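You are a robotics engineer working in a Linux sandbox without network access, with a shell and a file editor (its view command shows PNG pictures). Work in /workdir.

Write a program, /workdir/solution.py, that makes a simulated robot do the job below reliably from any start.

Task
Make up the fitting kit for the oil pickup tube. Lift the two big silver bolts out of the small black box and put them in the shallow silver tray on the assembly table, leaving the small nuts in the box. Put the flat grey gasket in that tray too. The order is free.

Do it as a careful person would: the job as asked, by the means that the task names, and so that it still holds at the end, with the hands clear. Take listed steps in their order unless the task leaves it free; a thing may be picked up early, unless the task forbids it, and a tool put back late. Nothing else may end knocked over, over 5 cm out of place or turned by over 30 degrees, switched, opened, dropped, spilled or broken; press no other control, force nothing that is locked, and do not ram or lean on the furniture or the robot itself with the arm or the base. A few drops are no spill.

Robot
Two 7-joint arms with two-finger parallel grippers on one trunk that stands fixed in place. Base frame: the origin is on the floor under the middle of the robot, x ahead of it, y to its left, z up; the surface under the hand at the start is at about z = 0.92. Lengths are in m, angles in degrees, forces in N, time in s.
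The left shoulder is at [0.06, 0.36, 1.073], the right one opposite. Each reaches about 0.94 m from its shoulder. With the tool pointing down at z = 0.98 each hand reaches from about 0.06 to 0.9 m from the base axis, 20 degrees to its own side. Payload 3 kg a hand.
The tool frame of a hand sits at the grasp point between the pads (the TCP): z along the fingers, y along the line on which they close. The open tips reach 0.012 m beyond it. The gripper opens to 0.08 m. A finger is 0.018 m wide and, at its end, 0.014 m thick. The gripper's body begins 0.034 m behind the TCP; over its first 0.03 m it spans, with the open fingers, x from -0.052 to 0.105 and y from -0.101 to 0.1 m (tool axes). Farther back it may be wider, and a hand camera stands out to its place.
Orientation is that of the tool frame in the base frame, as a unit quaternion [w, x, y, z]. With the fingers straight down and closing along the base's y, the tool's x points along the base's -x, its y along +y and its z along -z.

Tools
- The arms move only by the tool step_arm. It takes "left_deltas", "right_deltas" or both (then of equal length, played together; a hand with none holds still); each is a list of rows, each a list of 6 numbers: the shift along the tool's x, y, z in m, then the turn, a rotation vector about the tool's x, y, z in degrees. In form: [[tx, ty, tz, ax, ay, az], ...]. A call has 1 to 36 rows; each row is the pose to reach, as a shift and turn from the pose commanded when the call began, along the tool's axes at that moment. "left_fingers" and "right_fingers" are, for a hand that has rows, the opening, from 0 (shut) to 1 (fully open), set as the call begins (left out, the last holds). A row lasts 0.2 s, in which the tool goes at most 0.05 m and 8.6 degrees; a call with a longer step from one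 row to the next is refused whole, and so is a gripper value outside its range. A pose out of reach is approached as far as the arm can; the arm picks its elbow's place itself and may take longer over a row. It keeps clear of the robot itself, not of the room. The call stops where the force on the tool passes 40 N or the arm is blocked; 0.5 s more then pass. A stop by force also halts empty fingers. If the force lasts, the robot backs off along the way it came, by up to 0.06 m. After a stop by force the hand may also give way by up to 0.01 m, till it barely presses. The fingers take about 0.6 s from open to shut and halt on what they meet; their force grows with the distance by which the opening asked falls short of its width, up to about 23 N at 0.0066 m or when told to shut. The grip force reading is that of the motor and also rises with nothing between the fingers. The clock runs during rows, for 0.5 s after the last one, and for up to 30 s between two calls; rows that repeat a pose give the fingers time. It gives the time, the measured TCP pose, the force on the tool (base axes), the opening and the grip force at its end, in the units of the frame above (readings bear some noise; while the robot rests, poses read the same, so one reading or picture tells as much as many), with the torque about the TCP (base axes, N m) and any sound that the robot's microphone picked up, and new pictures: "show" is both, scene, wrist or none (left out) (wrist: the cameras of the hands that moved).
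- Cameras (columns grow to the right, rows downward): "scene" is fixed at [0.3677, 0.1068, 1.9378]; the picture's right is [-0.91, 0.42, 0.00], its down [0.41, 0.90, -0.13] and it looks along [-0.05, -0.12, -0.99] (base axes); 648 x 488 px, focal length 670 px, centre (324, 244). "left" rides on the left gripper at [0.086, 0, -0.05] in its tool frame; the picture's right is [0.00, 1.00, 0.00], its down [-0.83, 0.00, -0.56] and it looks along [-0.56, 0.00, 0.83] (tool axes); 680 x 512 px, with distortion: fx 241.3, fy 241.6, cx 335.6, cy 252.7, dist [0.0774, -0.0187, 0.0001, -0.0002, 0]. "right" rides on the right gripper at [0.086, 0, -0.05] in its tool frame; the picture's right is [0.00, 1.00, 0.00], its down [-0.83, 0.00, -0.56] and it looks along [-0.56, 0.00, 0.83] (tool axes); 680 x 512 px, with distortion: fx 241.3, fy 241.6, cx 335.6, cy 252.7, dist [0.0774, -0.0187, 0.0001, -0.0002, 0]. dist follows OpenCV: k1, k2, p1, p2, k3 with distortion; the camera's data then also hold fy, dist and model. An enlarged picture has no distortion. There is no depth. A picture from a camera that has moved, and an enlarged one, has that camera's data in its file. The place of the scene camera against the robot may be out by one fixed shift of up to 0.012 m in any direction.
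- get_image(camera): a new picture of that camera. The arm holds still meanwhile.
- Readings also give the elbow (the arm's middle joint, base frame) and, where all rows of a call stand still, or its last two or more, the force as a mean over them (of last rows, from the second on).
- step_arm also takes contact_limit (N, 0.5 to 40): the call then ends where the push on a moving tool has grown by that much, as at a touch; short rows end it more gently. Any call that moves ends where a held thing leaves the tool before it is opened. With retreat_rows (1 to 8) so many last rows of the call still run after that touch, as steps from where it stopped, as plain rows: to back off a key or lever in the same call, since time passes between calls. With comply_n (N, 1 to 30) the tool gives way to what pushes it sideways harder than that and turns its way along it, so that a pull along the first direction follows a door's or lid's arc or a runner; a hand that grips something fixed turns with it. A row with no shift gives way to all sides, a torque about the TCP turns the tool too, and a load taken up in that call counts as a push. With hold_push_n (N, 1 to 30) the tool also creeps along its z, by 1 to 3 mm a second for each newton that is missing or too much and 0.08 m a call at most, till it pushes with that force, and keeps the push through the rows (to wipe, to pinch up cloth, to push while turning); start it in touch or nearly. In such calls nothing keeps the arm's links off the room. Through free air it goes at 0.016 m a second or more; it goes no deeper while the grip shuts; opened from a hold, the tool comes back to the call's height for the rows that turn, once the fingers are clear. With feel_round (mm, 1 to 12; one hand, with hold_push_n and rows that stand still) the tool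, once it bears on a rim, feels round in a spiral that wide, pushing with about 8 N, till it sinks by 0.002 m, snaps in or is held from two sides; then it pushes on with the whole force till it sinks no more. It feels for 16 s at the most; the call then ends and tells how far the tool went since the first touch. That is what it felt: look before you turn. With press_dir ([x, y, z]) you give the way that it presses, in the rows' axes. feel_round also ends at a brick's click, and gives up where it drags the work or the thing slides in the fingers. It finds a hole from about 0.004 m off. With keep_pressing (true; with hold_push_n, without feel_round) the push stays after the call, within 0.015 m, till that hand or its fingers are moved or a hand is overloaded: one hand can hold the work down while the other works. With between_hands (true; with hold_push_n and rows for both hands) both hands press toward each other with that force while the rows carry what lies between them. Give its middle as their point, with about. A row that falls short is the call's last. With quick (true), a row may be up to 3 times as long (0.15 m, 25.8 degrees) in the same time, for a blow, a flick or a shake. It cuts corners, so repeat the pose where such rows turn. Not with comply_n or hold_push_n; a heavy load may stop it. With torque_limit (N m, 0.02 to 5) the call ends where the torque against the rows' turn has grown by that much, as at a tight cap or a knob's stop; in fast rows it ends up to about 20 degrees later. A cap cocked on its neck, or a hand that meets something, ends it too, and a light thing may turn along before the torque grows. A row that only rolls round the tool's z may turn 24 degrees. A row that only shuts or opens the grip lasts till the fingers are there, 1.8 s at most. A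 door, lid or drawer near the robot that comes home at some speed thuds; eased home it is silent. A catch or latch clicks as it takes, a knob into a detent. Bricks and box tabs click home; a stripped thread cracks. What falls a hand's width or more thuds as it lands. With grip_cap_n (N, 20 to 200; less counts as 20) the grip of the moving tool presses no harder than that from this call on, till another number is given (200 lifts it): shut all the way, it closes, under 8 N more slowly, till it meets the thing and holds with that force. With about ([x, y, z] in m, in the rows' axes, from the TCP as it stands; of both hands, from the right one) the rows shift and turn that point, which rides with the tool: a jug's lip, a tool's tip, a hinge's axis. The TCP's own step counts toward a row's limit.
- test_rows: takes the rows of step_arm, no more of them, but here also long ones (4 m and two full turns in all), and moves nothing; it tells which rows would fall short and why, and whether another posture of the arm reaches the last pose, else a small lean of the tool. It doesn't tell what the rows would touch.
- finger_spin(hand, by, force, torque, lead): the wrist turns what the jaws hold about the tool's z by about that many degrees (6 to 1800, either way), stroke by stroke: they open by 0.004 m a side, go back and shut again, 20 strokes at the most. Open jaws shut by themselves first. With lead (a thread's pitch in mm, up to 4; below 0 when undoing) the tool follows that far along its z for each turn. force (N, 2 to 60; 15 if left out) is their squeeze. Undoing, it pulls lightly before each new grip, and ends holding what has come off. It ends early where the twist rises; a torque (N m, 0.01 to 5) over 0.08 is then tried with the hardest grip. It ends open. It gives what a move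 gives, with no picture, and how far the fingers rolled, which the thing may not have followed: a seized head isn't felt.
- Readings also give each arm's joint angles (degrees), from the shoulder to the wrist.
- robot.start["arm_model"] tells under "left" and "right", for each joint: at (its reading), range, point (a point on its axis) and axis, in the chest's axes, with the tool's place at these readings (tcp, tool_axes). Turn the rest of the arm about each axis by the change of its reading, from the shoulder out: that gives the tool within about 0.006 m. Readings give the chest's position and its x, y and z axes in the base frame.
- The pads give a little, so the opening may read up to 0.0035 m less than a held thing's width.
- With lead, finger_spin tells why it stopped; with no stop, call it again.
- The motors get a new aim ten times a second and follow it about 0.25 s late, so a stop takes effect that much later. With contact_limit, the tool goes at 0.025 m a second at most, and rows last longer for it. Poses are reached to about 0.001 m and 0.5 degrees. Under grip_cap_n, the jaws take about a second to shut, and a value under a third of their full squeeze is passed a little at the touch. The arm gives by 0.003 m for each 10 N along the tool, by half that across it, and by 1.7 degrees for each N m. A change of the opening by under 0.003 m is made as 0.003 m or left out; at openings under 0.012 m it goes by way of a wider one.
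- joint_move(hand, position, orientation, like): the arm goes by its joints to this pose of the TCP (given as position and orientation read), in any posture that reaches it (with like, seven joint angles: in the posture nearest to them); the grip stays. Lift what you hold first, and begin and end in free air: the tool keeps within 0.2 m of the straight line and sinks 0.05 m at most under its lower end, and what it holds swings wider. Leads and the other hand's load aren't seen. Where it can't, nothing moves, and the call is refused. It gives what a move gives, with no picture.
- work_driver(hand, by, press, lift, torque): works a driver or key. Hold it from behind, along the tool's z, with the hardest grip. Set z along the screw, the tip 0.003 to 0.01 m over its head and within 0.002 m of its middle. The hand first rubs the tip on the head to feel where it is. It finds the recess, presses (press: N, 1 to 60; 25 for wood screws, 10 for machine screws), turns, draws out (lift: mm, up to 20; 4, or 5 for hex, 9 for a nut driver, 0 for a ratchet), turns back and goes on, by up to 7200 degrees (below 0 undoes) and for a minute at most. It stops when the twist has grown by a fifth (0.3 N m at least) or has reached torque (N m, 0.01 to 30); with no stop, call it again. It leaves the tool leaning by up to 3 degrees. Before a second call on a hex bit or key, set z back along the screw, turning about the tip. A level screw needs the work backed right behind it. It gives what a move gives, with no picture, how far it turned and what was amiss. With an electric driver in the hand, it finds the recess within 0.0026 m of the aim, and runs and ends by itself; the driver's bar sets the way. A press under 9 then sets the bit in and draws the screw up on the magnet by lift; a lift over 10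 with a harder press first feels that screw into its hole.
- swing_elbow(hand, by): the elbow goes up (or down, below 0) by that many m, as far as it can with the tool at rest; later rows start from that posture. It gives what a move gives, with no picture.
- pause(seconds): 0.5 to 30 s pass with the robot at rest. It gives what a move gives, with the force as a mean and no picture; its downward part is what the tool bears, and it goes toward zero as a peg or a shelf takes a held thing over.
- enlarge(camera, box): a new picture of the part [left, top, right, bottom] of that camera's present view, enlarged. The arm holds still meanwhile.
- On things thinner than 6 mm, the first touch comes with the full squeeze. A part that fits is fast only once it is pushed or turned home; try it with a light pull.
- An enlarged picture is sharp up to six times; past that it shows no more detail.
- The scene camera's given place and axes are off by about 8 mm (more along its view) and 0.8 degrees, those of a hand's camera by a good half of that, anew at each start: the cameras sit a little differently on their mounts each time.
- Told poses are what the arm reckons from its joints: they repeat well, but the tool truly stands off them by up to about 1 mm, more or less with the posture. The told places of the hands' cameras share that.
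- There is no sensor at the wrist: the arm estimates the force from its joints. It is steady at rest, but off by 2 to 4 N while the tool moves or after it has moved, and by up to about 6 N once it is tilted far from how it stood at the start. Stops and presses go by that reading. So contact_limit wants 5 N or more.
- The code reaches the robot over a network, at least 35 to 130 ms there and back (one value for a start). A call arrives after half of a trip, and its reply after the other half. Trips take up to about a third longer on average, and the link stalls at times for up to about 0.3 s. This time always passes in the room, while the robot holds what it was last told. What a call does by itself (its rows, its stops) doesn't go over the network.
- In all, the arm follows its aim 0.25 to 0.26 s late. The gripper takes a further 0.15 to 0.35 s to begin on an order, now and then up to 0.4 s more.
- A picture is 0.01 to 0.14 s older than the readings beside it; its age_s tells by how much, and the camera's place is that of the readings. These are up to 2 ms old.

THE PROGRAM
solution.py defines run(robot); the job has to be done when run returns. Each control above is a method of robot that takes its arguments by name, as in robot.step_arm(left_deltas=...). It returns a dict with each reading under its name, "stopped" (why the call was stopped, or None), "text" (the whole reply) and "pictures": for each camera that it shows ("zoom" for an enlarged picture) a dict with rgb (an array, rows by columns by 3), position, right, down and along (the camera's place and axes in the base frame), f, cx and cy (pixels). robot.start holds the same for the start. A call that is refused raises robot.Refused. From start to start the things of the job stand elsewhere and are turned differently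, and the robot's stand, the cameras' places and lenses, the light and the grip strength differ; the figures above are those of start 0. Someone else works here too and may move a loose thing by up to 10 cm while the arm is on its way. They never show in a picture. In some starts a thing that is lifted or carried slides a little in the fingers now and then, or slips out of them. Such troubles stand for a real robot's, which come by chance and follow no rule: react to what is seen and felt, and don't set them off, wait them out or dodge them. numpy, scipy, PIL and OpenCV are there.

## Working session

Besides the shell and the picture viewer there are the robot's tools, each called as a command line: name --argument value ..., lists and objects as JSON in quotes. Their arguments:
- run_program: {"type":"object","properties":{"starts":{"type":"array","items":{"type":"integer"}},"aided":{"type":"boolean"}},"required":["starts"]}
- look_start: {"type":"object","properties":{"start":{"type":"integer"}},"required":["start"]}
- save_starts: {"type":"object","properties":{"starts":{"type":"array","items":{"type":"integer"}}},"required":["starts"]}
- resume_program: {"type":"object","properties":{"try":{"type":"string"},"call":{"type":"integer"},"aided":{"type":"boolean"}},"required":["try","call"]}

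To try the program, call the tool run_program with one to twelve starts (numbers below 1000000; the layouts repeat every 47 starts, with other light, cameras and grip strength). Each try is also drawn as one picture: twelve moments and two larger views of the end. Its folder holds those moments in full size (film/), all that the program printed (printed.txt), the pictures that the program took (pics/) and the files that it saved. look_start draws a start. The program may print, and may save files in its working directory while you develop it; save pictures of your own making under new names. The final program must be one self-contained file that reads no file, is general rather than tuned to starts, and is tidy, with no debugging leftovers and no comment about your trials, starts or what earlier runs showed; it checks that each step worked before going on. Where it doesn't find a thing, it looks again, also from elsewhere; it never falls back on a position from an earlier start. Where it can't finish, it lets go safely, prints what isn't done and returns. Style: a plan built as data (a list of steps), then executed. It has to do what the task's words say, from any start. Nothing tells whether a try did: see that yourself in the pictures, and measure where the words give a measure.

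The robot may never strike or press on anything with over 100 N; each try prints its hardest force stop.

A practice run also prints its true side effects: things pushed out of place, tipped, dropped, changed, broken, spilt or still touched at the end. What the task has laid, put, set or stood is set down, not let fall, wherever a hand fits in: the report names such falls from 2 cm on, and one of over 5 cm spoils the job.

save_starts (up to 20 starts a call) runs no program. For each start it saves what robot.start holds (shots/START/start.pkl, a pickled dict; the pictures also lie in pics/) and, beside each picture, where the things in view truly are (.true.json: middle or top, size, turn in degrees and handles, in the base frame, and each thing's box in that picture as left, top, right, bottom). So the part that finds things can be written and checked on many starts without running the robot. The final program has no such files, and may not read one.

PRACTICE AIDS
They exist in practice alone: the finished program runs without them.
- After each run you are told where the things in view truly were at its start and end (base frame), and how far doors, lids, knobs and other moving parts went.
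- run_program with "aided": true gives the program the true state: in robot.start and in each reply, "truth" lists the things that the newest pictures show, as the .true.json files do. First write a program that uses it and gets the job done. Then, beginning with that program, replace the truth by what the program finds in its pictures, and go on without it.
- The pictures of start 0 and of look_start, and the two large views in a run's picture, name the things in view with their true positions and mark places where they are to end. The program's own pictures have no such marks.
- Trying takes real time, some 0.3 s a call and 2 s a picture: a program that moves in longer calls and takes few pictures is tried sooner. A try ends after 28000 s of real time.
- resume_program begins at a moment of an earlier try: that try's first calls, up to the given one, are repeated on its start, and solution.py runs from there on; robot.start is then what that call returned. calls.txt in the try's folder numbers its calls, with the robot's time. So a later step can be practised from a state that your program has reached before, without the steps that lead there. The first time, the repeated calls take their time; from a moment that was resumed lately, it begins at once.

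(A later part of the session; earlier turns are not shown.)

```bash
cd /workdir/dev && cat src/20_vision.py
```

```text
# ---------------------------------------------------------------- vision

def edge_field(image, blur):
    """Edge strength (0 to 1) and doubled edge direction of every pixel, as a complex number."""
    smooth = cv2.GaussianBlur(image, (0, 0), blur)
    slope = (cv2.Scharr(smooth, -1, 0, 1) - 1j * cv2.Scharr(smooth, -1, 1, 0)) * (blur / 32)
    doubled = (slope * slope).mean(2)
    strength = np.sqrt(np.abs(doubled)).astype(np.float32) + 1e-6
    size = 2 * int(np.ceil(2 * blur)) + 1
    nearby = cv2.dilate(strength, np.ones((size, size), np.uint8))
    return (doubled / strength / (nearby + 0.01)).astype(np.complex64)


class View:
    """A picture together with its camera."""

    def __init__(self, picture, mount_error=(0, 0, 0)):
        self.axes = np.stack([picture[k] for k in ("right", "down", "along")], 1)
        self.eye = np.asarray(picture["position"]) + self.axes @ mount_error
        self.focal = np.array([picture["f"], picture.get("fy", picture["f"])])
        self.centre = np.array([picture["cx"], picture["cy"]])
        self.k1, self.k2 = picture.get("dist", (0, 0))[:2]
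        self.image = np.log(np.asarray(picture["rgb"], np.float32) + 25)
        self.size = np.array(self.image.shape[1::-1])
        self._fields = {}

    def project(self, points):
        local = (points - self.eye) @ self.axes
        flat = local[..., :2] / np.maximum(local[..., 2:], 1e-3)
        r2 = np.minimum((flat * flat).sum(-1, keepdims=True), 3.0)
        return flat * (1 + self.k1 * r2 + self.k2 * r2 * r2) * self.focal + self.centre

    def pixel_size(self, point):
        return max((point - self.eye) @ self.axes[:, 2], 0.03) / self.focal[0]

    def field(self, blur):
        level = int(np.clip(round(2 * np.log2(blur)), 0, 8))
        if level not in self._fields:
            self._fields[level] = edge_field(self.image, 2 ** (level / 2))
        return self._fields[level]

    def agreement(self, points, tangents, blur):
        """For each edge sample, from -1 to 1, how well the picture shows that edge there."""
        pixels = self.project(points)
        along = (self.project(points + 0.0005 * tangents) - pixels) @ [1, 1j]
        seen = ndimage.map_coordinates(self.field(blur), [pixels[..., 1], pixels[..., 0]], order=1)
        return (seen * np.exp(-2j * np.angle(along))).real

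    def plan(self, corner, cells, grain, z):
        """The picture laid out flat on a grid at height z, and which cells it covers."""
        x, y = (corner[i] + (np.arange(2 * cells[i]) - 0.5) * grain / 2 for i in (0, 1))
        grid = np.stack([*np.meshgrid(x, y), np.full((len(y), len(x)), z)], -1)
        pixels = self.project(grid).astype(np.float32)
        blur = max(0.3, 0.25 * grain / self.pixel_size(grid.mean((0, 1))))
        flat = cv2.remap(cv2.GaussianBlur(self.image, (0, 0), blur), pixels, None,
                         cv2.INTER_LINEAR, borderMode=cv2.BORDER_REPLICATE)
        covered = ((pixels >= 0) & (pixels < self.size)).all(-1)[::2, ::2]
        return cv2.resize(flat, covered.shape[::-1], interpolation=cv2.INTER_AREA), covered

    def plan_field(self, corner, cells, grain, z):
        flat, covered = self.plan(corner, cells, grain, z)
        return edge_field(flat, 0.9) * covered


# Which of x, y, z and the turns about them a fit may change.
LEVEL, SHIFT, SIDEWAYS, FREE = (0, 1, 5), (0, 1, 2), (1, 5), (0, 1, 2, 3, 4, 5)
FINE = [0.0015, 0.0008, 0.0004, 0.0002]


def fit(views, thing, freedoms, scales, span=1):
    """Move a thing, coarse to fine, to where its edges agree best with the pictures."""
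    for scale in scales:
        moves = np.zeros(((2 * span + 1) ** len(freedoms), 6))
        moves[:, freedoms] = list(itertools.product(range(-span, span + 1), repeat=len(freedoms)))
        shifts = moves[:, :3] * scale
        turns = Rotation.from_rotvec(moves[:, 3:] * scale / thing.shape.radius).as_matrix()
        for _ in range(8):
            scores = np.zeros(len(moves))
            for view in views:
                points, tangents = thing.edges(view.eye)
                moved = (points - thing.origin) @ turns.transpose(0, 2, 1)
                scores += view.agreement(moved + (thing.origin + shifts)[:, None],
                                         tangents @ turns.transpose(0, 2, 1),
                                         max(scale, 0.0004) / view.pixel_size(thing.origin)).mean(1)
            best = int(np.argmax(scores - 1e-4 * np.abs(moves).sum(1)))
            thing = replace(thing, origin=thing.origin + shifts[best], axes=turns[best] @ thing.axes,
                            score=scores[best] / len(views))
            if not moves[best].any():
                break
        span = 1
    return thing


def scan(views, sample, centre, reach, count):
    """The likeliest poses of a sample thing, slid and turned on the level, round a centre."""
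    grain, radius = sample.shape.grain, sample.shape.radius
    reach = np.broadcast_to(reach, 2)
    cells = [fft.next_fast_len(int(2 * (r + radius) / grain)) for r in reach]
    corner = centre[:2] - np.array(cells) / 2 * grain
    points, tangents = sample.edges(sample.origin + [0, 0, 1])
    level = np.abs(tangents[:, 2]) < 0.7
    heights = np.round(points[level, 2] / 0.004) * 0.004
    spots = (points[level] - sample.origin) @ [1, 1j, 0] / grain
    ways = np.exp(2j * np.angle(tangents[level] @ [1, 1j, 0]))
    layers = [(heights == z, fft.fft2(sum(
        view.plan_field(corner, cells, grain, points[level, 2][heights == z].mean())
        for view in views))) for z in np.unique(heights)]
    best = np.full(cells[::-1], -np.inf)
    best_yaw = np.zeros_like(best)
    period = 1 if sample.shape is BOLT and sample.upright else sample.shape.period
    for yaw in np.arange(0, period, np.degrees(3 * grain / radius)):
        spin = np.exp(1j * np.radians(yaw))
        spectrum = 0
        for chosen, layer in layers:
            kernel = np.zeros(best.shape, np.complex64)
            cell = np.round(spots[chosen] * spin)
            np.add.at(kernel, (cell.imag.astype(int), cell.real.astype(int)),
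                      ways[chosen] * spin ** 2)
            spectrum = spectrum + layer * fft.fft2(kernel).conj()
        match = fft.ifft2(spectrum).real
        best_yaw[match > best] = yaw
        best = np.maximum(best, match)
    rows, columns = np.nonzero(best == ndimage.maximum_filter(best, 9))
    places = corner + np.c_[columns, rows] * grain
    order = [i for i in np.argsort(-best[rows, columns])
             if (np.abs(places[i] - centre[:2]) <= reach).all()]
    guesses = [replace(sample, origin=at_height(places[i], sample.origin[2]),
                       axes=turn("z", best_yaw[rows[i], columns[i]]) @ sample.axes)
               for i in order[:count]]
    found = [fit(views, guess, LEVEL, [grain, grain / 2, grain / 4]) for guess in guesses]
    return sorted(found, key=lambda thing: -thing.score)


def table_edge(views, point):
    """The long straight edge to the right of a point that all views put at the table's height."""
    guesses = [Thing(TableEdge(0.15), at_height(point - [0.05, gap, 0], TABLE_Z), np.eye(3))
               for gap in np.arange(0.04, 0.4, 0.08)]
    lines = [fit(views, guess, SIDEWAYS, FINE, span=28) for guess in guesses]
    for line in lines:
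        line.score = min(view.agreement(*line.edges(view.eye), 1.4).mean() for view in views)
    return max(lines, key=lambda line: line.score)


def marks(views, centre, reach):
    """Points of the table round a centre where every view shows sharp detail: something is there."""
    grain = 0.002
    corner, cells = centre[:2] - reach, [int(2 * reach / grain)] * 2
    busy = True
    for view in views:
        flat, covered = view.plan(corner, cells, grain, TABLE_Z + 0.01)
        detail = cv2.GaussianBlur(flat, (0, 0), 0.8) - cv2.GaussianBlur(flat, (0, 0), 2.0)
        sharp = (np.abs(detail.mean(2)) > 0.06) & covered
        busy = busy & ndimage.binary_dilation(sharp, iterations=2)
    rows, columns = np.nonzero(ndimage.binary_opening(busy, iterations=2)[::4, ::4])
    return np.c_[corner + np.c_[columns, rows] * 4 * grain, np.full(len(rows), TABLE_Z)]


def mount_error(view, position, axes, opening):
    """How far a hand's camera sits from its told place, in its own axes, and the fit's score."""
    fingers = Thing(Fingers(opening), position, axes)
    fingers = fit([view], fingers, SHIFT, FINE, span=9)
    return (position - fingers.origin) @ view.axes, fingers.score
```

```bash
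cd /workdir/dev && cat src/30_hand.py src/35_stance.py
```

```text
# ---------------------------------------------------------------- hands

TIP = 0.0122                  # how far the fingertips reach beyond the TCP
PALM = 0.034                  # how far behind the TCP the gripper's body begins
FINGER_WIDTH = 0.018
FULL_OPENING = 0.08
TRAVEL_Z = TABLE_Z + 0.11     # an empty hand clears the work from here up
TOUCH_N = 7
SQUEEZE_N = 20


class Setback(Exception):
    """Something didn't go as intended; the step may be tried again."""


def pointing_down(yaw):
    return np.stack([-heading(yaw), heading(yaw + 90), [0, 0, -1]], 1)


def clearance(points, position, yaw, opening):
    """The least gap between these points and a hand that has come straight down to a pose."""
    x, y, z = ((points - position) @ pointing_down(yaw)).T
    y = np.abs(y)
    thickness = np.interp(TIP - z, [0, 0.036], [0.0145, 0.0265])
    parts = [(np.abs(x) - 0.01, np.maximum(opening / 2 - y, y - opening / 2 - thickness), z - TIP),
             (np.abs(x) - 0.033, y - 0.102, z + PALM),
             (np.maximum(x - 0.106, -x - 0.053), y - 0.035, z + PALM)]
    gaps = np.array(parts)
    gaps = np.linalg.norm(np.maximum(gaps, 0), axis=1) + np.minimum(gaps.max(1), 0)
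    return float(gaps.min(initial=1.0))


class Hand:
    """One arm, always with its fingers pointing down, and the camera that it carries."""

    def __init__(self, robot, side):
        self.robot, self.side, self.reading = robot, side, robot.start
        self.sign = 1 if side == "left" else -1
        self.shoulder = np.add(robot.start["chest position"],
                               robot.start["arm_model"][side]["point"][0])
        self.first_view, self.first_tool = View(robot.start["pictures"][side]), self.tool
        self.mount_error = None
        self.load = None          # the held thing, in the tool frame

    def read(self, name):
        return self.reading[f"{self.side}_{name}"]

    @property
    def position(self):
        return np.array(self.read("position"))

    @property
    def tool(self):
        axes = Rotation.from_quat(np.roll(self.read("orientation"), -1)).as_matrix()
        return Thing(None, self.position, axes)

    @property
    def yaw(self):
        """The turn about the vertical, counted on past half a turn as the wrist has made it."""
        rough = bearing(self.position - self.shoulder) + self.sign * self.read("joint angles")[6]
        return rough + (bearing(-self.tool.axes[:, 0]) - rough + 180) % 360 - 180

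    @property
    def gripping(self):
        return self.read("finger_force") > 3 and self.read("grip_width") > 0.005

    def spare_reach(self, point):
        """How much farther the arm could stretch with its TCP at this point."""
        wrist = apart(point, self.shoulder) - 0.088, point[2] + 0.207 - self.shoulder[2]
        return 0.708 - float(np.hypot(*wrist))

    def yaw_range(self, point):
        return bearing(point - self.shoulder) + np.sort(self.sign * np.array([-195, 105]))

    def yaws(self, point, like, every):
        """The turns that the wrist can make at a point, so many degrees apart from a given one."""
        low, high = self.yaw_range(point)
        return np.arange(low + (like - low) % every, high, every)

    def _step(self, rows, **options):
        self.reading = self.robot.step_arm(**{f"{self.side}_deltas": rows}, **options)

    def _glide(self, target, yaw, pace, **options):
        """Head for a pose in a straight line; returns why the arm stopped on the way, if it did."""
        for _ in range(8):
            tool, swing = self.tool, yaw - self.yaw
            way = target - tool.origin
            share = 1 / max(1, np.linalg.norm(way) / (35 * pace), abs(swing) / 160)
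            axes = pointing_down(yaw - swing * (1 - share))
            shift = way @ tool.axes * share
            twist = Rotation.from_matrix(tool.axes.T @ axes).as_rotvec(degrees=True)
            rows = int(max(np.linalg.norm(shift) / pace, np.linalg.norm(twist) / 8)) + 1
            self._step(np.outer(np.arange(1, rows + 1) / rows, [*shift, *twist]).tolist(), **options)
            if self.reading["stopped"] or share == 1:
                break
        stopped = self.reading["stopped"]
        self._check_load()
        return stopped

    def _check_load(self):
        if self.load is not None and not self.gripping:
            self.grip(0.0)
            if not self.gripping:
                name, self.load = self.load.shape.name, None
                self.grip(0.02)
                raise Setback(f"the {name} slipped out of the fingers")

    def move(self, target, yaw=None, pace=0.04):
        yaw = float(np.clip(self.yaw if yaw is None else yaw, *self.yaw_range(target) + [-8, 8]))
        for _ in range(2):
            stopped = self._glide(target, yaw, pace)
            if stopped:
                raise Setback(f"the {self.side} hand stopped: {stopped}")
            if np.linalg.norm(self.position - target) < 0.004 and abs(self.yaw - yaw) < 3:
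                return
        raise Setback(f"the {self.side} hand falls short of {np.round(target, 3)}")

    def rise(self, z):
        if self.position[2] < z - 0.002:
            self.move(at_height(self.position, z), pace=0.015)

    def travel(self, target, yaw):
        self.rise(TRAVEL_Z)
        self.move(target, yaw)

    def park(self):
        place = at_height(self.shoulder + [0.32, 0.14 * self.sign, 0], TABLE_Z + 0.3)
        if np.linalg.norm(self.position - place) > 0.01:
            self.travel(place, 0)

    def lower(self, target, yaw, pace):
        """Go down gently until the target or a touch; returns how far short of it the hand is."""
        self._glide(target, yaw, pace, contact_limit=TOUCH_N)
        return self.position[2] - target[2]

    def touch_down(self, target, yaw):
        """Feel for the surface that is expected at the target; returns how much higher it is."""
        if self.lower(target + [0, 0, 0.005], yaw, 0.005) < 0.002:
            self.lower(target - [0, 0, 0.005], yaw, 0.0015)
        return self.position[2] - target[2]

    def press(self):
        """From a touch, bear down lightly; level moves then keep that push."""
        self._glide(self.position - [0, 0, 0.004], self.yaw, 0.002)

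    def grip(self, opening):
        self._step([[0] * 6] * 6, grip_cap_n=SQUEEZE_N,
                   **{f"{self.side}_fingers": min(1.0, opening / FULL_OPENING)})

    def look(self, centre, radius):
        """An enlarged view of a level disc."""
        rim = self.first_tool.to_base(self.tool.to_own(centre + ring(radius, 0.0)))
        pixels, size = self.first_view.project(rim), self.first_view.size
        low = np.clip(pixels.min(0), 0, size - 40)
        high = np.clip(pixels.max(0), low + 40, size)
        reply = self.robot.enlarge(camera=self.side, box=[int(v) for v in (*low, *high)])
        return View(reply["pictures"]["zoom"],
                    np.zeros(3) if self.mount_error is None else self.mount_error)

    def calibrate(self):
        """Find the camera's true place on the hand from where the open fingers show."""
        if self.read("grip_width") < FULL_OPENING - 0.005:
            self.grip(FULL_OPENING)
        tool = self.tool
        error, score = mount_error(self.look(tool.origin, 0.065), tool.origin, tool.axes,
                                   self.read("grip_width"))
        if score < 0.4:
            self.move(self.position, self.yaw - 30 * self.sign)
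            raise Setback(f"the {self.side} camera doesn't show the fingers clearly")
        self.mount_error = error


# ---------------------------------------------------------------- choosing where a hand goes

BASE = Thing(None, np.zeros(3), np.eye(3))
PERCH = 0.010                 # how far inside the table's edge the gasket's middle is left
BRINK = FINGER_WIDTH / 2 + 0.0035     # how far outside that edge the fingers then come down
RUN_IN = 0.03                 # the last stretch to the edge is square to it and at least this long


@dataclass
class Stance:
    """A pose and an opening for a hand; the higher the merit, the better."""
    position: np.ndarray
    yaw: float
    opening: float
    merit: float = 0.0


def best_of(stances, purpose):
    if not stances:
        raise Setback(f"there is no way for the hand to {purpose}")
    return max(stances, key=lambda stance: stance.merit)


def along(poses, count):
    """Poses (x, y, z, yaw), so many to each leg of a way."""
    return np.vstack([np.linspace(a, b, count) for a, b in zip(poses, poses[1:])])


def footprint(load, pose):
    """Where points given in the tool frame are on the level when the hand is at a pose."""
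    return (pose[:3] + load @ pointing_down(pose[3]).T)[:, :2]


def slide_route(hand, gasket, edge, spots, solid, clutter):
    """The stances through which fingertips pressed on the gasket slide it to one of these spots."""
    start = at_height(gasket.origin, TABLE_Z + GASKET.thickness + TIP)
    swing = (edge.yaw - gasket.yaw) % 180 - 90
    hazards = [(points, cKDTree(points[:, :2]), weight)
               for points, weight in ((solid, 1.0), (clutter, 0.25))]
    routes = []
    for twist, opening in ((0, 0.018), (90, 0.038)):
        for yaw in hand.yaws(start, gasket.yaw + twist, 180):
            outline = (gasket.bulk()[::4] - start) @ pointing_down(yaw)
            for spot, run_in, early in itertools.product(spots, (RUN_IN, 0.08, 0.16), (1, 0)):
                end = at_height(spot, start[2])
                low, high = hand.yaw_range(end)
                corner = end + run_in * edge.axes[:, 1]
                if not low < yaw + swing < high or min(map(hand.spare_reach, (corner, end))) < 0.005:
                    continue
                poses = [[*start, yaw], [*corner, yaw + early * swing],
                         [*end + RUN_IN * edge.axes[:, 1], yaw + swing], [*end, yaw + swing]]
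                way = along(poses, 10)
                swept = np.array([footprint(outline, pose) for pose in way])
                cost = 0.01 * (apart(start, corner) + run_in) + 1e-5 * twist + 0.0002 * (1 - early)
                for points, tree, weight in hazards:
                    gaps = tree.query(swept)[0].min(1)
                    room = [clearance(points, pose[:3], pose[3], opening) for pose in way[::2]]
                    tight = np.maximum(0.02 - gaps, 0), weight * np.maximum(0.012 - np.array(room), 0)
                    cost += weight * sum(lack.max() + lack.mean() for lack in tight)
                routes.append((cost, [Stance(np.array(p[:3]), p[3], opening) for p in poses]))
    if not routes:
        raise Setback("there is no way to slide the gasket to the table's edge")
    return min(routes, key=lambda route: route[0])[1]


def overhang_stance(hand, gasket, edge, solid):
    """A grasp across the end of the gasket that juts over the edge; None if too little does."""
    outward = gasket.axes[:, 0] * -np.sign(gasket.axes[:, 0] @ edge.axes[:, 1])
    sine, cosine = np.abs(outward @ edge.axes[:, :2])
    opening = GASKET.width + 0.012
    offset = (edge.to_own(gasket.origin)[1] + BRINK + 0.04 * sine) / max(cosine, 0.01)
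    if offset > 0.03:
        return None
    position = at_height(gasket.origin + offset * outward, TABLE_Z + 0.0015)
    return best_of([Stance(position, yaw, opening,
                           min(clearance(solid, position, yaw, opening), 0.004)
                           + 0.001 * (heading(yaw) @ outward))
                    for yaw in hand.yaws(position, gasket.yaw, 180)], "grasp the gasket")


def bolt_stance(hand, bolt, lowest, solid):
    """The grasp on a bolt's shank that keeps the hand clearest of everything else."""
    if bolt.upright:
        position = bolt.origin + [0, 0, BOLT.tip_z - 0.005]
        yaws = hand.yaws(position, 0, 5)
    else:
        position = at_height(bolt.origin, lowest)
        yaws = hand.yaws(position, bearing(bolt.axes[:, 2]), 180)
    stances = []
    for yaw, play in itertools.product(yaws, (0.004, 0.005, 0.007)):
        opening = BOLT.width + 2 * play
        room = clearance(solid, position, yaw, opening)
        strain = abs(yaw - bearing(position - hand.shoulder))
        stances.append(Stance(position, yaw, opening, min(room, 0.008) + 0.8 * play - 1e-5 * strain))
    return best_of(stances, "grasp the bolt")


def leaving_stance(hand, tray, solid):
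    """A place in the tray with room for both the hand's load and the opening fingers."""
    load, tree = hand.load.bulk(), cKDTree(solid[:, :2])
    opening = hand.read("grip_width") + 0.008
    z = FLOOR_Z + max(load[:, 2].max(), TIP)
    stances = []
    for yaw, u, v in itertools.product(hand.yaws(tray.origin, tray.yaw, 15),
                                       np.linspace(-0.05, 0.05, 11), np.linspace(-0.024, 0.024, 7)):
        position = at_height(tray.to_base([u, v, 0]) - pointing_down(yaw) @ hand.load.origin, z)
        if hand.spare_reach(position + [0, 0, 0.06]) > 0:
            room = min(clearance(solid, position, yaw, opening), 0.008,
                       tree.query(footprint(load, np.r_[position, yaw]))[0].min() / 2)
            stances.append(Stance(position, yaw, opening,
                                  room - 0.03 * np.hypot(u, v) - 1e-5 * abs(yaw - hand.yaw)))
    return best_of(stances, "reach into the tray")
```

```bash
cd /workdir/dev && cat src/40_job.py; cat devlog.py sum.py pk.py
```

```text
# ---------------------------------------------------------------- the job

SHAPES = {"box": BOX, "tray": TRAY, "gasket": GASKET, "first bolt": BOLT, "second bolt": BOLT}
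KIT = ("gasket", "first bolt", "second bolt")
AREA_MIDDLE, AREA_HALF = np.array([0.55, 0.0, TABLE_Z]), np.array([0.35, 0.42])


class Job:
    def __init__(self, robot):
        self.robot = robot
        self.hands = [Hand(robot, "right"), Hand(robot, "left")]
        self.hand = self.hands[0]
        self.known = {}

    # ---- hands

    def use_hand(self, *points):
        """Work with a hand that reaches these points well, and park the other."""
        def ease(hand):
            spare = min(hand.spare_reach(at_height(p, TRAVEL_Z)) for p in points)
            return min(spare, 0.04) + 0.005 * (hand is self.hand) + (hand.load is not None)

        self.hand = max(self.hands, key=ease)
        for hand in self.hands:
            if hand is not self.hand:
                hand.park()
        return self.hand

    def get_ready(self):
        for hand in self.hands:
            if hand.mount_error is None:
                hand.calibrate()

    def let_go(self):
        """Set whatever is held down on what is under it."""
        hand = self.hand
        if hand.load is not None:
            hand.touch_down(at_height(hand.position, TABLE_Z + TIP), hand.yaw)
            hand.load = None
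            hand.grip(hand.read("grip_width") + 0.01)

    def clear_hands(self):
        for hand in self.hands:
            if hand.load is None:
                hand.park()

    # ---- finding things

    def bin_at(self, point):
        bins = [thing for thing in self.known.values() if isinstance(thing.shape, Bin)]
        return next((thing for thing in bins if thing.holds(point)), None)

    def ground(self, point):
        return FLOOR_Z if self.bin_at(point) else TABLE_Z

    def obstacles(self, name):
        return np.vstack([thing.bulk() for other, thing in self.known.items() if other != name])

    def in_tray(self, name):
        return self.known["tray"].holds(self.known[name].bulk(), slack=0.003)

    def remember(self, name, thing):
        """Note where a thing is now; what lay in a bin has gone along with it."""
        old = self.known.get(name)
        if old and isinstance(old.shape, Bin):
            for part in KIT:
                if part in self.known and old.holds(self.known[part].origin):
                    self.known[part] = self.known[part].carried(old, thing)
        self.known[name] = thing

    def scene_view(self):
        self.clear_hands()
        return View(self.robot.get_image(camera="scene")["pictures"]["scene"])

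    def look_down(self, centre, radius, height, sideways=0.0):
        """Bring a hand's camera over a place and take a view of it."""
        hand = self.use_hand(centre)
        yaw = bearing(centre - hand.shoulder)
        behind = radius - 0.2 * height
        place = at_height(centre + heading(yaw) * (0.086 - behind) + heading(yaw + 90) * sideways,
                          TABLE_Z + height)
        while hand.spare_reach(place) < 0.015:
            place = place - 0.01 * heading(yaw)
        hand.travel(place, yaw)
        return hand.look(at_height(centre, TABLE_Z + 0.03), radius + 0.01)

    def candidates(self, name, views, centre, reach):
        """Where the pictures suggest that the named thing is, the likeliest first."""
        shape = SHAPES[name]
        found = []
        for height, tilt in shape.rests:
            level = self.ground(centre) if name in KIT else TABLE_Z
            sample = Thing(shape, at_height(centre, level + height), turn("y", tilt))
            for thing in scan(views, sample, centre, reach, 6):
                if name in KIT:
                    thing.origin[2] = self.ground(thing.origin) + height
                    thing = fit(views, thing, LEVEL, [shape.grain, shape.grain / 2, shape.grain / 4])
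                found.append(thing)
        rivals = [thing for other, thing in self.known.items()
                  if other != name and type(thing.shape) is type(shape)]
        distinct = []
        for thing in sorted(found, key=lambda thing: -thing.score):
            if all(apart(thing.origin, rival.origin) > 0.6 * shape.radius
                   for rival in rivals + distinct):
                distinct.append(thing)
        return distinct

    def survey(self):
        """Get a rough idea from the scene camera of where the larger things are."""
        view = self.scene_view()
        for name in ("box", "tray", "gasket"):
            for thing in self.candidates(name, [view], AREA_MIDDLE, AREA_HALF)[:1]:
                self.known[name] = thing

    def inspect(self, name, place):
        """Look closely at a place; returns the things there that may be the named one."""
        shape = SHAPES[name]
        if shape is BOLT:
            holder = self.bin_at(place)
            place = holder.origin if holder else place
            views = [self.look_down(place, 0.075, 0.14, side) for side in (-0.035, 0.035)]
        else:
            views = [self.look_down(place, shape.radius + 0.04, 0.17)]
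        return [thing for thing in self.candidates(name, views, place, 0.075) if thing.sure]

    def leads(self, name):
        """Places that are worth a close look, from ever wider searches."""
        def likeliest(view, centre, reach):
            return [thing.origin for thing in self.candidates(name, [view], centre, reach)[:2]]

        last = self.known[name].origin if name in self.known else None
        if last is not None:
            yield last
        if SHAPES[name] is BOLT:
            yield self.find("box").origin
        if last is not None:
            if name in KIT:
                yield self.find("tray").origin
            yield from likeliest(self.look_down(last, 0.2, 0.25), last, 0.16)
        yield from likeliest(self.scene_view(), AREA_MIDDLE, AREA_HALF)
        for x, y in itertools.product((-0.4, 0.4), (0, -0.6, 0.6)):
            centre = AREA_MIDDLE + [x * AREA_HALF[0], y * AREA_HALF[1], 0]
            yield from likeliest(self.look_down(centre, 0.2, 0.28), centre, 0.18)

    def find(self, name):
        twins = [other for other, shape in SHAPES.items()
                 if shape is SHAPES[name] and other != name and other not in self.known]
        for place in self.leads(name):
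            things = self.inspect(name, place)
            for label, thing in zip([name, *twins], things):
                self.remember(label, thing)
            if things:
                return things[0]
        raise Setback(f"the {name} is nowhere to be seen")

    def confirm(self, name, view):
        """Correct a thing's pose from a new view; false if it isn't where it was."""
        thing = fit([view], self.known[name], LEVEL, FINE, span=3)
        if thing.score > 0.8 * thing.shape.sure:
            self.remember(name, thing)
            return True
        return False

    # ---- taking things

    def hover(self, name, stance, height):
        """Bring the hand over a stance and make sure that the thing is still there."""
        hand, thing = self.hand, self.known[name]
        hand.travel(at_height(stance.position, TRAVEL_Z), stance.yaw)
        hand.grip(stance.opening)
        hand.move(at_height(stance.position, TABLE_Z + height), stance.yaw, pace=0.015)
        view = hand.look(thing.origin, thing.shape.radius + 0.025)
        if not self.confirm(name, view):
            raise Setback(f"the {name} is no longer where it was")
        return view

    def grasp(self, name, stance):
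        hand, thing = self.hand, self.known[name]
        hand.move(at_height(stance.position, hand.position[2] - 0.004), stance.yaw, pace=0.004)
        if hand.lower(stance.position, stance.yaw, 0.005) > 0.004:
            raise Setback(f"the hand met something on its way down to the {name}")
        hand.grip(0.0)
        if not hand.gripping or abs(hand.read("grip_width") + 0.002 - thing.shape.width) > 0.004:
            hand.grip(stance.opening)
            raise Setback(f"the fingers didn't close on the {name}")
        hand.load = thing.carried(hand.tool, BASE)
        hand.load.origin[1] = 0.0

    def surroundings(self):
        """The table's edge near the gasket, and points of the unnamed things that lie around."""
        gasket = self.known["gasket"]
        centre = gasket.origin - [0, 0.08, 0]
        views = [self.look_down(centre, 0.25, 0.28, side) for side in (0.13, 0.23)]
        edge = table_edge(views, gasket.origin)
        if not edge.sure:
            raise Setback("the table's edge isn't to be seen")
        points = marks(views, centre, 0.3)
        named = cKDTree(np.vstack([thing.bulk()[:, :2] for thing in self.known.values()]))
        unnamed = (named.query(points[:, :2])[0] > 0.025) & (edge.to_own(points)[:, 1] > 0.018)
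        return edge, points[unnamed] + [0, 0, 0.05]

    def slide_to_edge(self, edge, clutter):
        """Slide the gasket under the fingertips until one of its ends juts over the edge."""
        gasket, tray = self.known["gasket"], self.known["tray"]
        hand = self.use_hand(gasket.origin, edge.origin)
        spots = [edge.to_base([x, PERCH, 0]) for x in edge.to_own(self.known["box"].origin)[0]
                 + np.arange(0, 0.5, 0.015)]
        spare = [max(min(h.spare_reach(spot) - 0.03, h.spare_reach(tray.origin)) for h in self.hands)
                 for spot in spots]
        spots = [spot for spot, s in zip(spots, spare) if s >= min(max(spare), 0.01)]
        first, *rest = slide_route(hand, gasket, edge, spots, self.obstacles("gasket"), clutter)
        self.hover("gasket", first, 0.055)
        seen = self.known["gasket"]
        if abs(hand.touch_down(at_height(seen.origin, first.position[2]),
                               first.yaw + (seen.yaw - gasket.yaw + 90) % 180 - 90)) > 0.003:
            raise Setback("the fingertips didn't come down on the gasket")
        riding = seen.carried(hand.tool, BASE)
        hand.press()
        try:
            for stance in rest:
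                hand.move(at_height(stance.position, hand.position[2]), stance.yaw, pace=0.008)
        finally:
            slid = riding.carried(BASE, hand.tool)
            self.known["gasket"] = Thing(GASKET, at_height(slid.origin, TABLE_Z), turn("z", slid.yaw))

    def take_gasket(self):
        """The gasket is too flat to be grasped on the table, so it is taken from the table's edge."""
        edge, clutter = self.surroundings()
        for _ in range(4):
            gasket, solid = self.known["gasket"], self.obstacles("gasket")
            if not overhang_stance(self.hand, gasket, edge, solid):
                self.slide_to_edge(edge, clutter)
                continue
            hand = self.use_hand(gasket.origin, self.known["tray"].origin)
            rough = overhang_stance(hand, gasket, edge, solid)
            view = self.hover("gasket", rough, 0.055)
            near = Thing(TableEdge(0.06), edge.to_base(edge.to_own(gasket.origin) * [1, 0, 0]), edge.axes)
            edge = fit([view], near, SIDEWAYS, FINE, span=3)
            if not edge.sure:
                raise Setback("the table's edge isn't where it seemed to be")
            stance = overhang_stance(hand, self.known["gasket"], edge, solid)
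            if stance:
                stance.yaw = rough.yaw + (stance.yaw - rough.yaw + 90) % 180 - 90
                self.grasp("gasket", stance)
                hand.rise(TABLE_Z + TIP + 0.005)
                hand.move(hand.position + RUN_IN * edge.axes[:, 1], pace=0.015)
                return
        raise Setback("the gasket doesn't slide far enough over the table's edge")

    def take_bolt(self, name):
        bolt = self.known[name]
        hand = self.use_hand(bolt.origin, self.known["tray"].origin)
        lowest = self.ground(bolt.origin) + TIP + 0.0015
        if self.known["box"].holds(bolt.origin):
            lowest = TABLE_Z + BOX.height - PALM + 0.001
        stance = bolt_stance(hand, bolt, lowest, self.obstacles(name))
        self.hover(name, stance, BOX.height + TIP + 0.012)
        stance.position = at_height(self.known[name].origin, stance.position[2])
        self.grasp(name, stance)

    # ---- leaving things

    def carry(self, name, stance):
        """Take the load over a stance, no higher than the rims on the way call for."""
        hand = self.hand
        reach = hand.read("grip_width") / 2 + 0.02
        load = np.vstack([hand.load.bulk(), [[0, reach, TIP], [0, -reach, TIP]]])
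        hang = load[:, 2].max() + 0.008
        low, high = TABLE_Z + TRAY.height + hang, TABLE_Z + BOX.height + hang
        way = along([[*hand.position, hand.yaw], [*stance.position, stance.yaw]], 40)
        tall = self.obstacles(name)
        tall = cKDTree(tall[tall[:, 2] > TABLE_Z + TRAY.height + 0.002, :2])
        blocked = [i for i, pose in enumerate(way) if tall.query(footprint(load, pose))[0].min() < 0.012]
        if blocked:
            hand.rise(high)
            past = way[min(blocked[-1] + 1, len(way) - 1)]
            hand.move(at_height(past, high), past[3], pace=0.025)
        if len(way) - 1 not in blocked:
            hand.move(at_height(hand.position, low), pace=0.015)
            hand.move(at_height(stance.position, low), stance.yaw, pace=0.025)

    def watch_load(self, view):
        """Correct where the held thing is in the fingers, as it may have slid."""
        hand = self.hand
        seen = fit([view], hand.load.carried(BASE, hand.tool), FREE, [0.003, *FINE[:3]])
        return seen.carried(hand.tool, BASE)

    def leave(self, name):
        hand = self.hand
        for _ in range(4):
            tray = self.known["tray"]
            stance = leaving_stance(hand, tray, self.obstacles(name))
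            self.carry(name, stance)
            view = hand.look(tray.origin + [0, 0, TRAY.height], TRAY.radius + 0.01)
            self.watch_load(view)
            if self.confirm("tray", view):
                break
            self.find("tray")
        else:
            raise Setback("the tray doesn't stay where it was seen")
        target = self.known["tray"].to_base(tray.to_own(stance.position))
        hand.move(at_height(target, hand.position[2]), stance.yaw, pace=0.004)
        if hand.touch_down(target, stance.yaw) > 0.012:
            raise Setback(f"the {name} met something on its way down into the tray")
        self.known[name], hand.load = hand.load.carried(BASE, hand.tool), None
        hand.grip(stance.opening)
        hand.rise(TRAVEL_Z)

    def deliver(self, name):
        """See that the named thing lies in the tray, and put it there if it doesn't."""
        if self.hand.load is None:
            self.find(name)
            if self.in_tray(name):
                return
            if name == "gasket":
                self.take_gasket()
            else:
                self.take_bolt(name)
        load = self.hand.load
        try:
            self.leave(name)
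        except Setback:
            self.known[name] = load.carried(BASE, self.hand.tool)
            raise
        self.find(name)
        if not self.in_tray(name):
            raise Setback(f"the {name} didn't end up in the tray")

    def check_kit(self):
        self.find("tray")
        view = self.look_down(self.known["tray"].origin, 0.075, 0.14)
        for name in KIT:
            if not (self.confirm(name, view) and self.in_tray(name)):
                self.deliver(name)


PLAN = [
    ("calibrate the hand cameras", Job.get_ready, ()),
    ("survey the table", Job.survey, ()),
    ("find the box", Job.find, ("box",)),
    ("find the tray", Job.find, ("tray",)),
    ("put the gasket in the tray", Job.deliver, ("gasket",)),
    ("put the first bolt in the tray", Job.deliver, ("first bolt",)),
    ("put the second bolt in the tray", Job.deliver, ("second bolt",)),
    ("check the kit", Job.check_kit, ()),
    ("take the hands clear", Job.clear_hands, ()),
]


def run(robot):
    job = Job(robot)
    for title, action, arguments in PLAN:
        for _ in range(4):
            try:
                action(job, *arguments)
                break
            except (Setback, robot.Refused) as setback:
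                print(f"{title}: {setback}")
        else:
            print(f"Not done: {title}")
            job.let_go()
"""Development-only wrapper: logs calls, pictures and truth."""
import pickle,time,numpy as np,cv2,builtins
def brief(T):
    o=[]
    for t in T or []:
        n=t['name']
        if n=='flange gasket' or n=='parts tray' or (n=='flange bolt' and sorted(t['size'])[1]>0.02):
            n={'flange gasket':'G','flange bolt':'B'}.get(n) or ('T' if t['size'][0]>.15 else 'X')
            o.append(f"{n}{t['centre']}/{t['yaw']:.0f}/{t['tilt']}".replace(' ',''))
    return ' '.join(sorted(o))
def wrap(G,hook=None):
    run=G['run']
    def devrun(robot):
        f=open('log.txt','w');pics=[];ctx=['']
        def log(*a): print(*a,file=f,flush=True)
        G['print']=lambda *a:(log('PRINT',*a),builtins.print(*a))
        class R:
            start=robot.start;Refused=robot.Refused;n=0
            def __getattr__(s,name):
                def call(**kw):
                    r=getattr(robot,name)(**kw);R.n+=1
                    if name=='step_arm':
                        h='left' if 'left_deltas' in kw else 'right'
                        log(R.n,r['time_s'],h[0],len(kw[h+'_deltas']),'c'*('contact_limit' in kw),r[h+'_position'],'j7',r[h+'_joint angles'][6],'F',r[h+'_ft_force'],'w',r[h+'_grip_width'],r[h+'_finger_force'],r['stopped'] or '',*[l for l in r['text'].split('\n') if 'sound' in l or 'heard' in l])
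                    for c,p in r.get('pictures',{}).items():
                        log(R.n,'PIC',len(pics),kw.get('camera'),brief(r.get('truth')))
                        pics.append(dict(n=R.n,camera=kw.get('camera'),truth=r.get('truth'),ctx=ctx[0]));p['id']=len(pics)-1
                    return r
                return call
        V=G['View'];init=V.__init__
        def vinit(s,p,e=(0,0,0)):
            init(s,p,e);s.id=p.get('id')
            if s.id is not None:
                q=dict(p);q['rgb']=cv2.imencode('.png',p['rgb'])[1];pics[s.id].update(pic=q,err=e)
        V.__init__=vinit
        def desc(t): return f"{np.round(t.origin,4).tolist()}/{(t.yaw if t.upright else G['bearing'](t.axes[:,2])):.0f}/{np.degrees(np.arccos(min(1,t.axes[2,2]))):.0f}:{t.score:.2f}".replace(' ','')
        def show(v):
            if isinstance(v,G['Thing']): return desc(v)
            if isinstance(v,V): return f'pic{v.id}'
            if isinstance(v,G['Stance']): return f'{np.round(v.position,4)} yaw {v.yaw:.0f} open {v.opening:.3f} merit {v.merit:.4f}'
            if isinstance(v,(list,tuple)): return '['+' '.join(show(x) for x in v[:4])+']'
            if isinstance(v,np.ndarray): return str(np.round(v,4)) if v.size<4 else ''
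            if isinstance(v,G['Hand']): return v.side
            if isinstance(v,float): return f'{v:.3f}'
            return '' if isinstance(v,G['Job']) else str(v)
        def spy(owner,name):
            get=owner.get if isinstance(owner,dict) else lambda n:getattr(owner,n,None)
            fn=get(name)
            if fn is None: return
            def w(*a,**k):
                t=time.time();old=ctx[0];ctx[0]=name+' '+' '.join(x for x in a if isinstance(x,str))
                try: r=fn(*a,**k)
                finally: ctx[0]=old
                extra=desc(a[0].known[a[1]]) if name=='confirm' else ''
                log('   >',name,*[show(x) for x in (a if not name.endswith(('stance','route')) else a[:3 if 'over' in name else 1])],'=',show(r),extra,f'({time.time()-t:.1f}s)');return r
            owner.__setitem__(name,w) if isinstance(owner,dict) else setattr(owner,name,w)
        for n in ('candidates','confirm','grasp_stance','drop_stance','inspect','watch_load','nuts','free_place','nudge_stance','settle','rest_stance'): spy(G['Job'],n)
        for n in ('mount_error','table_edge','slide_route','overhang_stance','bolt_stance','leaving_stance','nudge_route'): spy(G,n)
        if hook: hook(G,log)
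        try: run(R())
        finally: pickle.dump(pics,open('pics.pkl','wb'))
    return devrun
import sys,glob,re
for d in sorted(glob.glob(f'/workdir/runs/{sys.argv[1]}_start*'),key=lambda d:int(d.split('start')[-1])):
    L=open(d+'/log.txt').read().split('\n')
    print('==',d.split('/')[-1])
    for l in L:
        if re.search(sys.argv[2],l): print(re.sub(r'\s+',' ',l)[:int(sys.argv[3]) if len(sys.argv)>3 else 200])
import pickle,sys,cv2,numpy as np,glob
sys.path.insert(0,'/workdir/dev')
from sol import *
def load(d):
    P=pickle.load(open(f'/workdir/runs/{d}/pics.pkl','rb'))
    return P
def view(p):
    q=dict(p['pic']);q['rgb']=cv2.imdecode(q['rgb'],1);v=View(q,p['err']);v.bgr=q['rgb'][...,::-1].copy();return v
def true(p,what):
    o=[]
    for t in p['truth'] or []:
        n=t['name']
        if what=='tray' and n=='parts tray' and t['size'][0]>.15: o.append(Thing(TRAY,at_height(t['centre'],TABLE_Z),turn('z',t['yaw'])))
        if what=='box' and n=='parts tray' and t['size'][0]<.15: o.append(Thing(BOX,at_height(t['centre'],TABLE_Z),turn('z',t['yaw'])))
        if what=='gasket' and n=='flange gasket': o.append(Thing(GASKET,at_height(t['centre'],t['foot_top_z'][0]),turn('z',t['yaw'])))
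    return o[0] if o else None
def draw(v,pts,col=(0,0,255),r=1):
    for x,y in v.project(pts): cv2.circle(v.bgr,(int(round(x)),int(round(y))),r,col,-1)
def sheet(ims,cols,w):
    ims=[cv2.resize(i,(w,w*3//4),interpolation=cv2.INTER_AREA) for i in ims]
    while len(ims)%cols: ims.append(ims[0]*0)
    cv2.imwrite('/workdir/dev/m.png',np.vstack([np.hstack(ims[i:i+cols]) for i in range(0,len(ims),cols)]))
```

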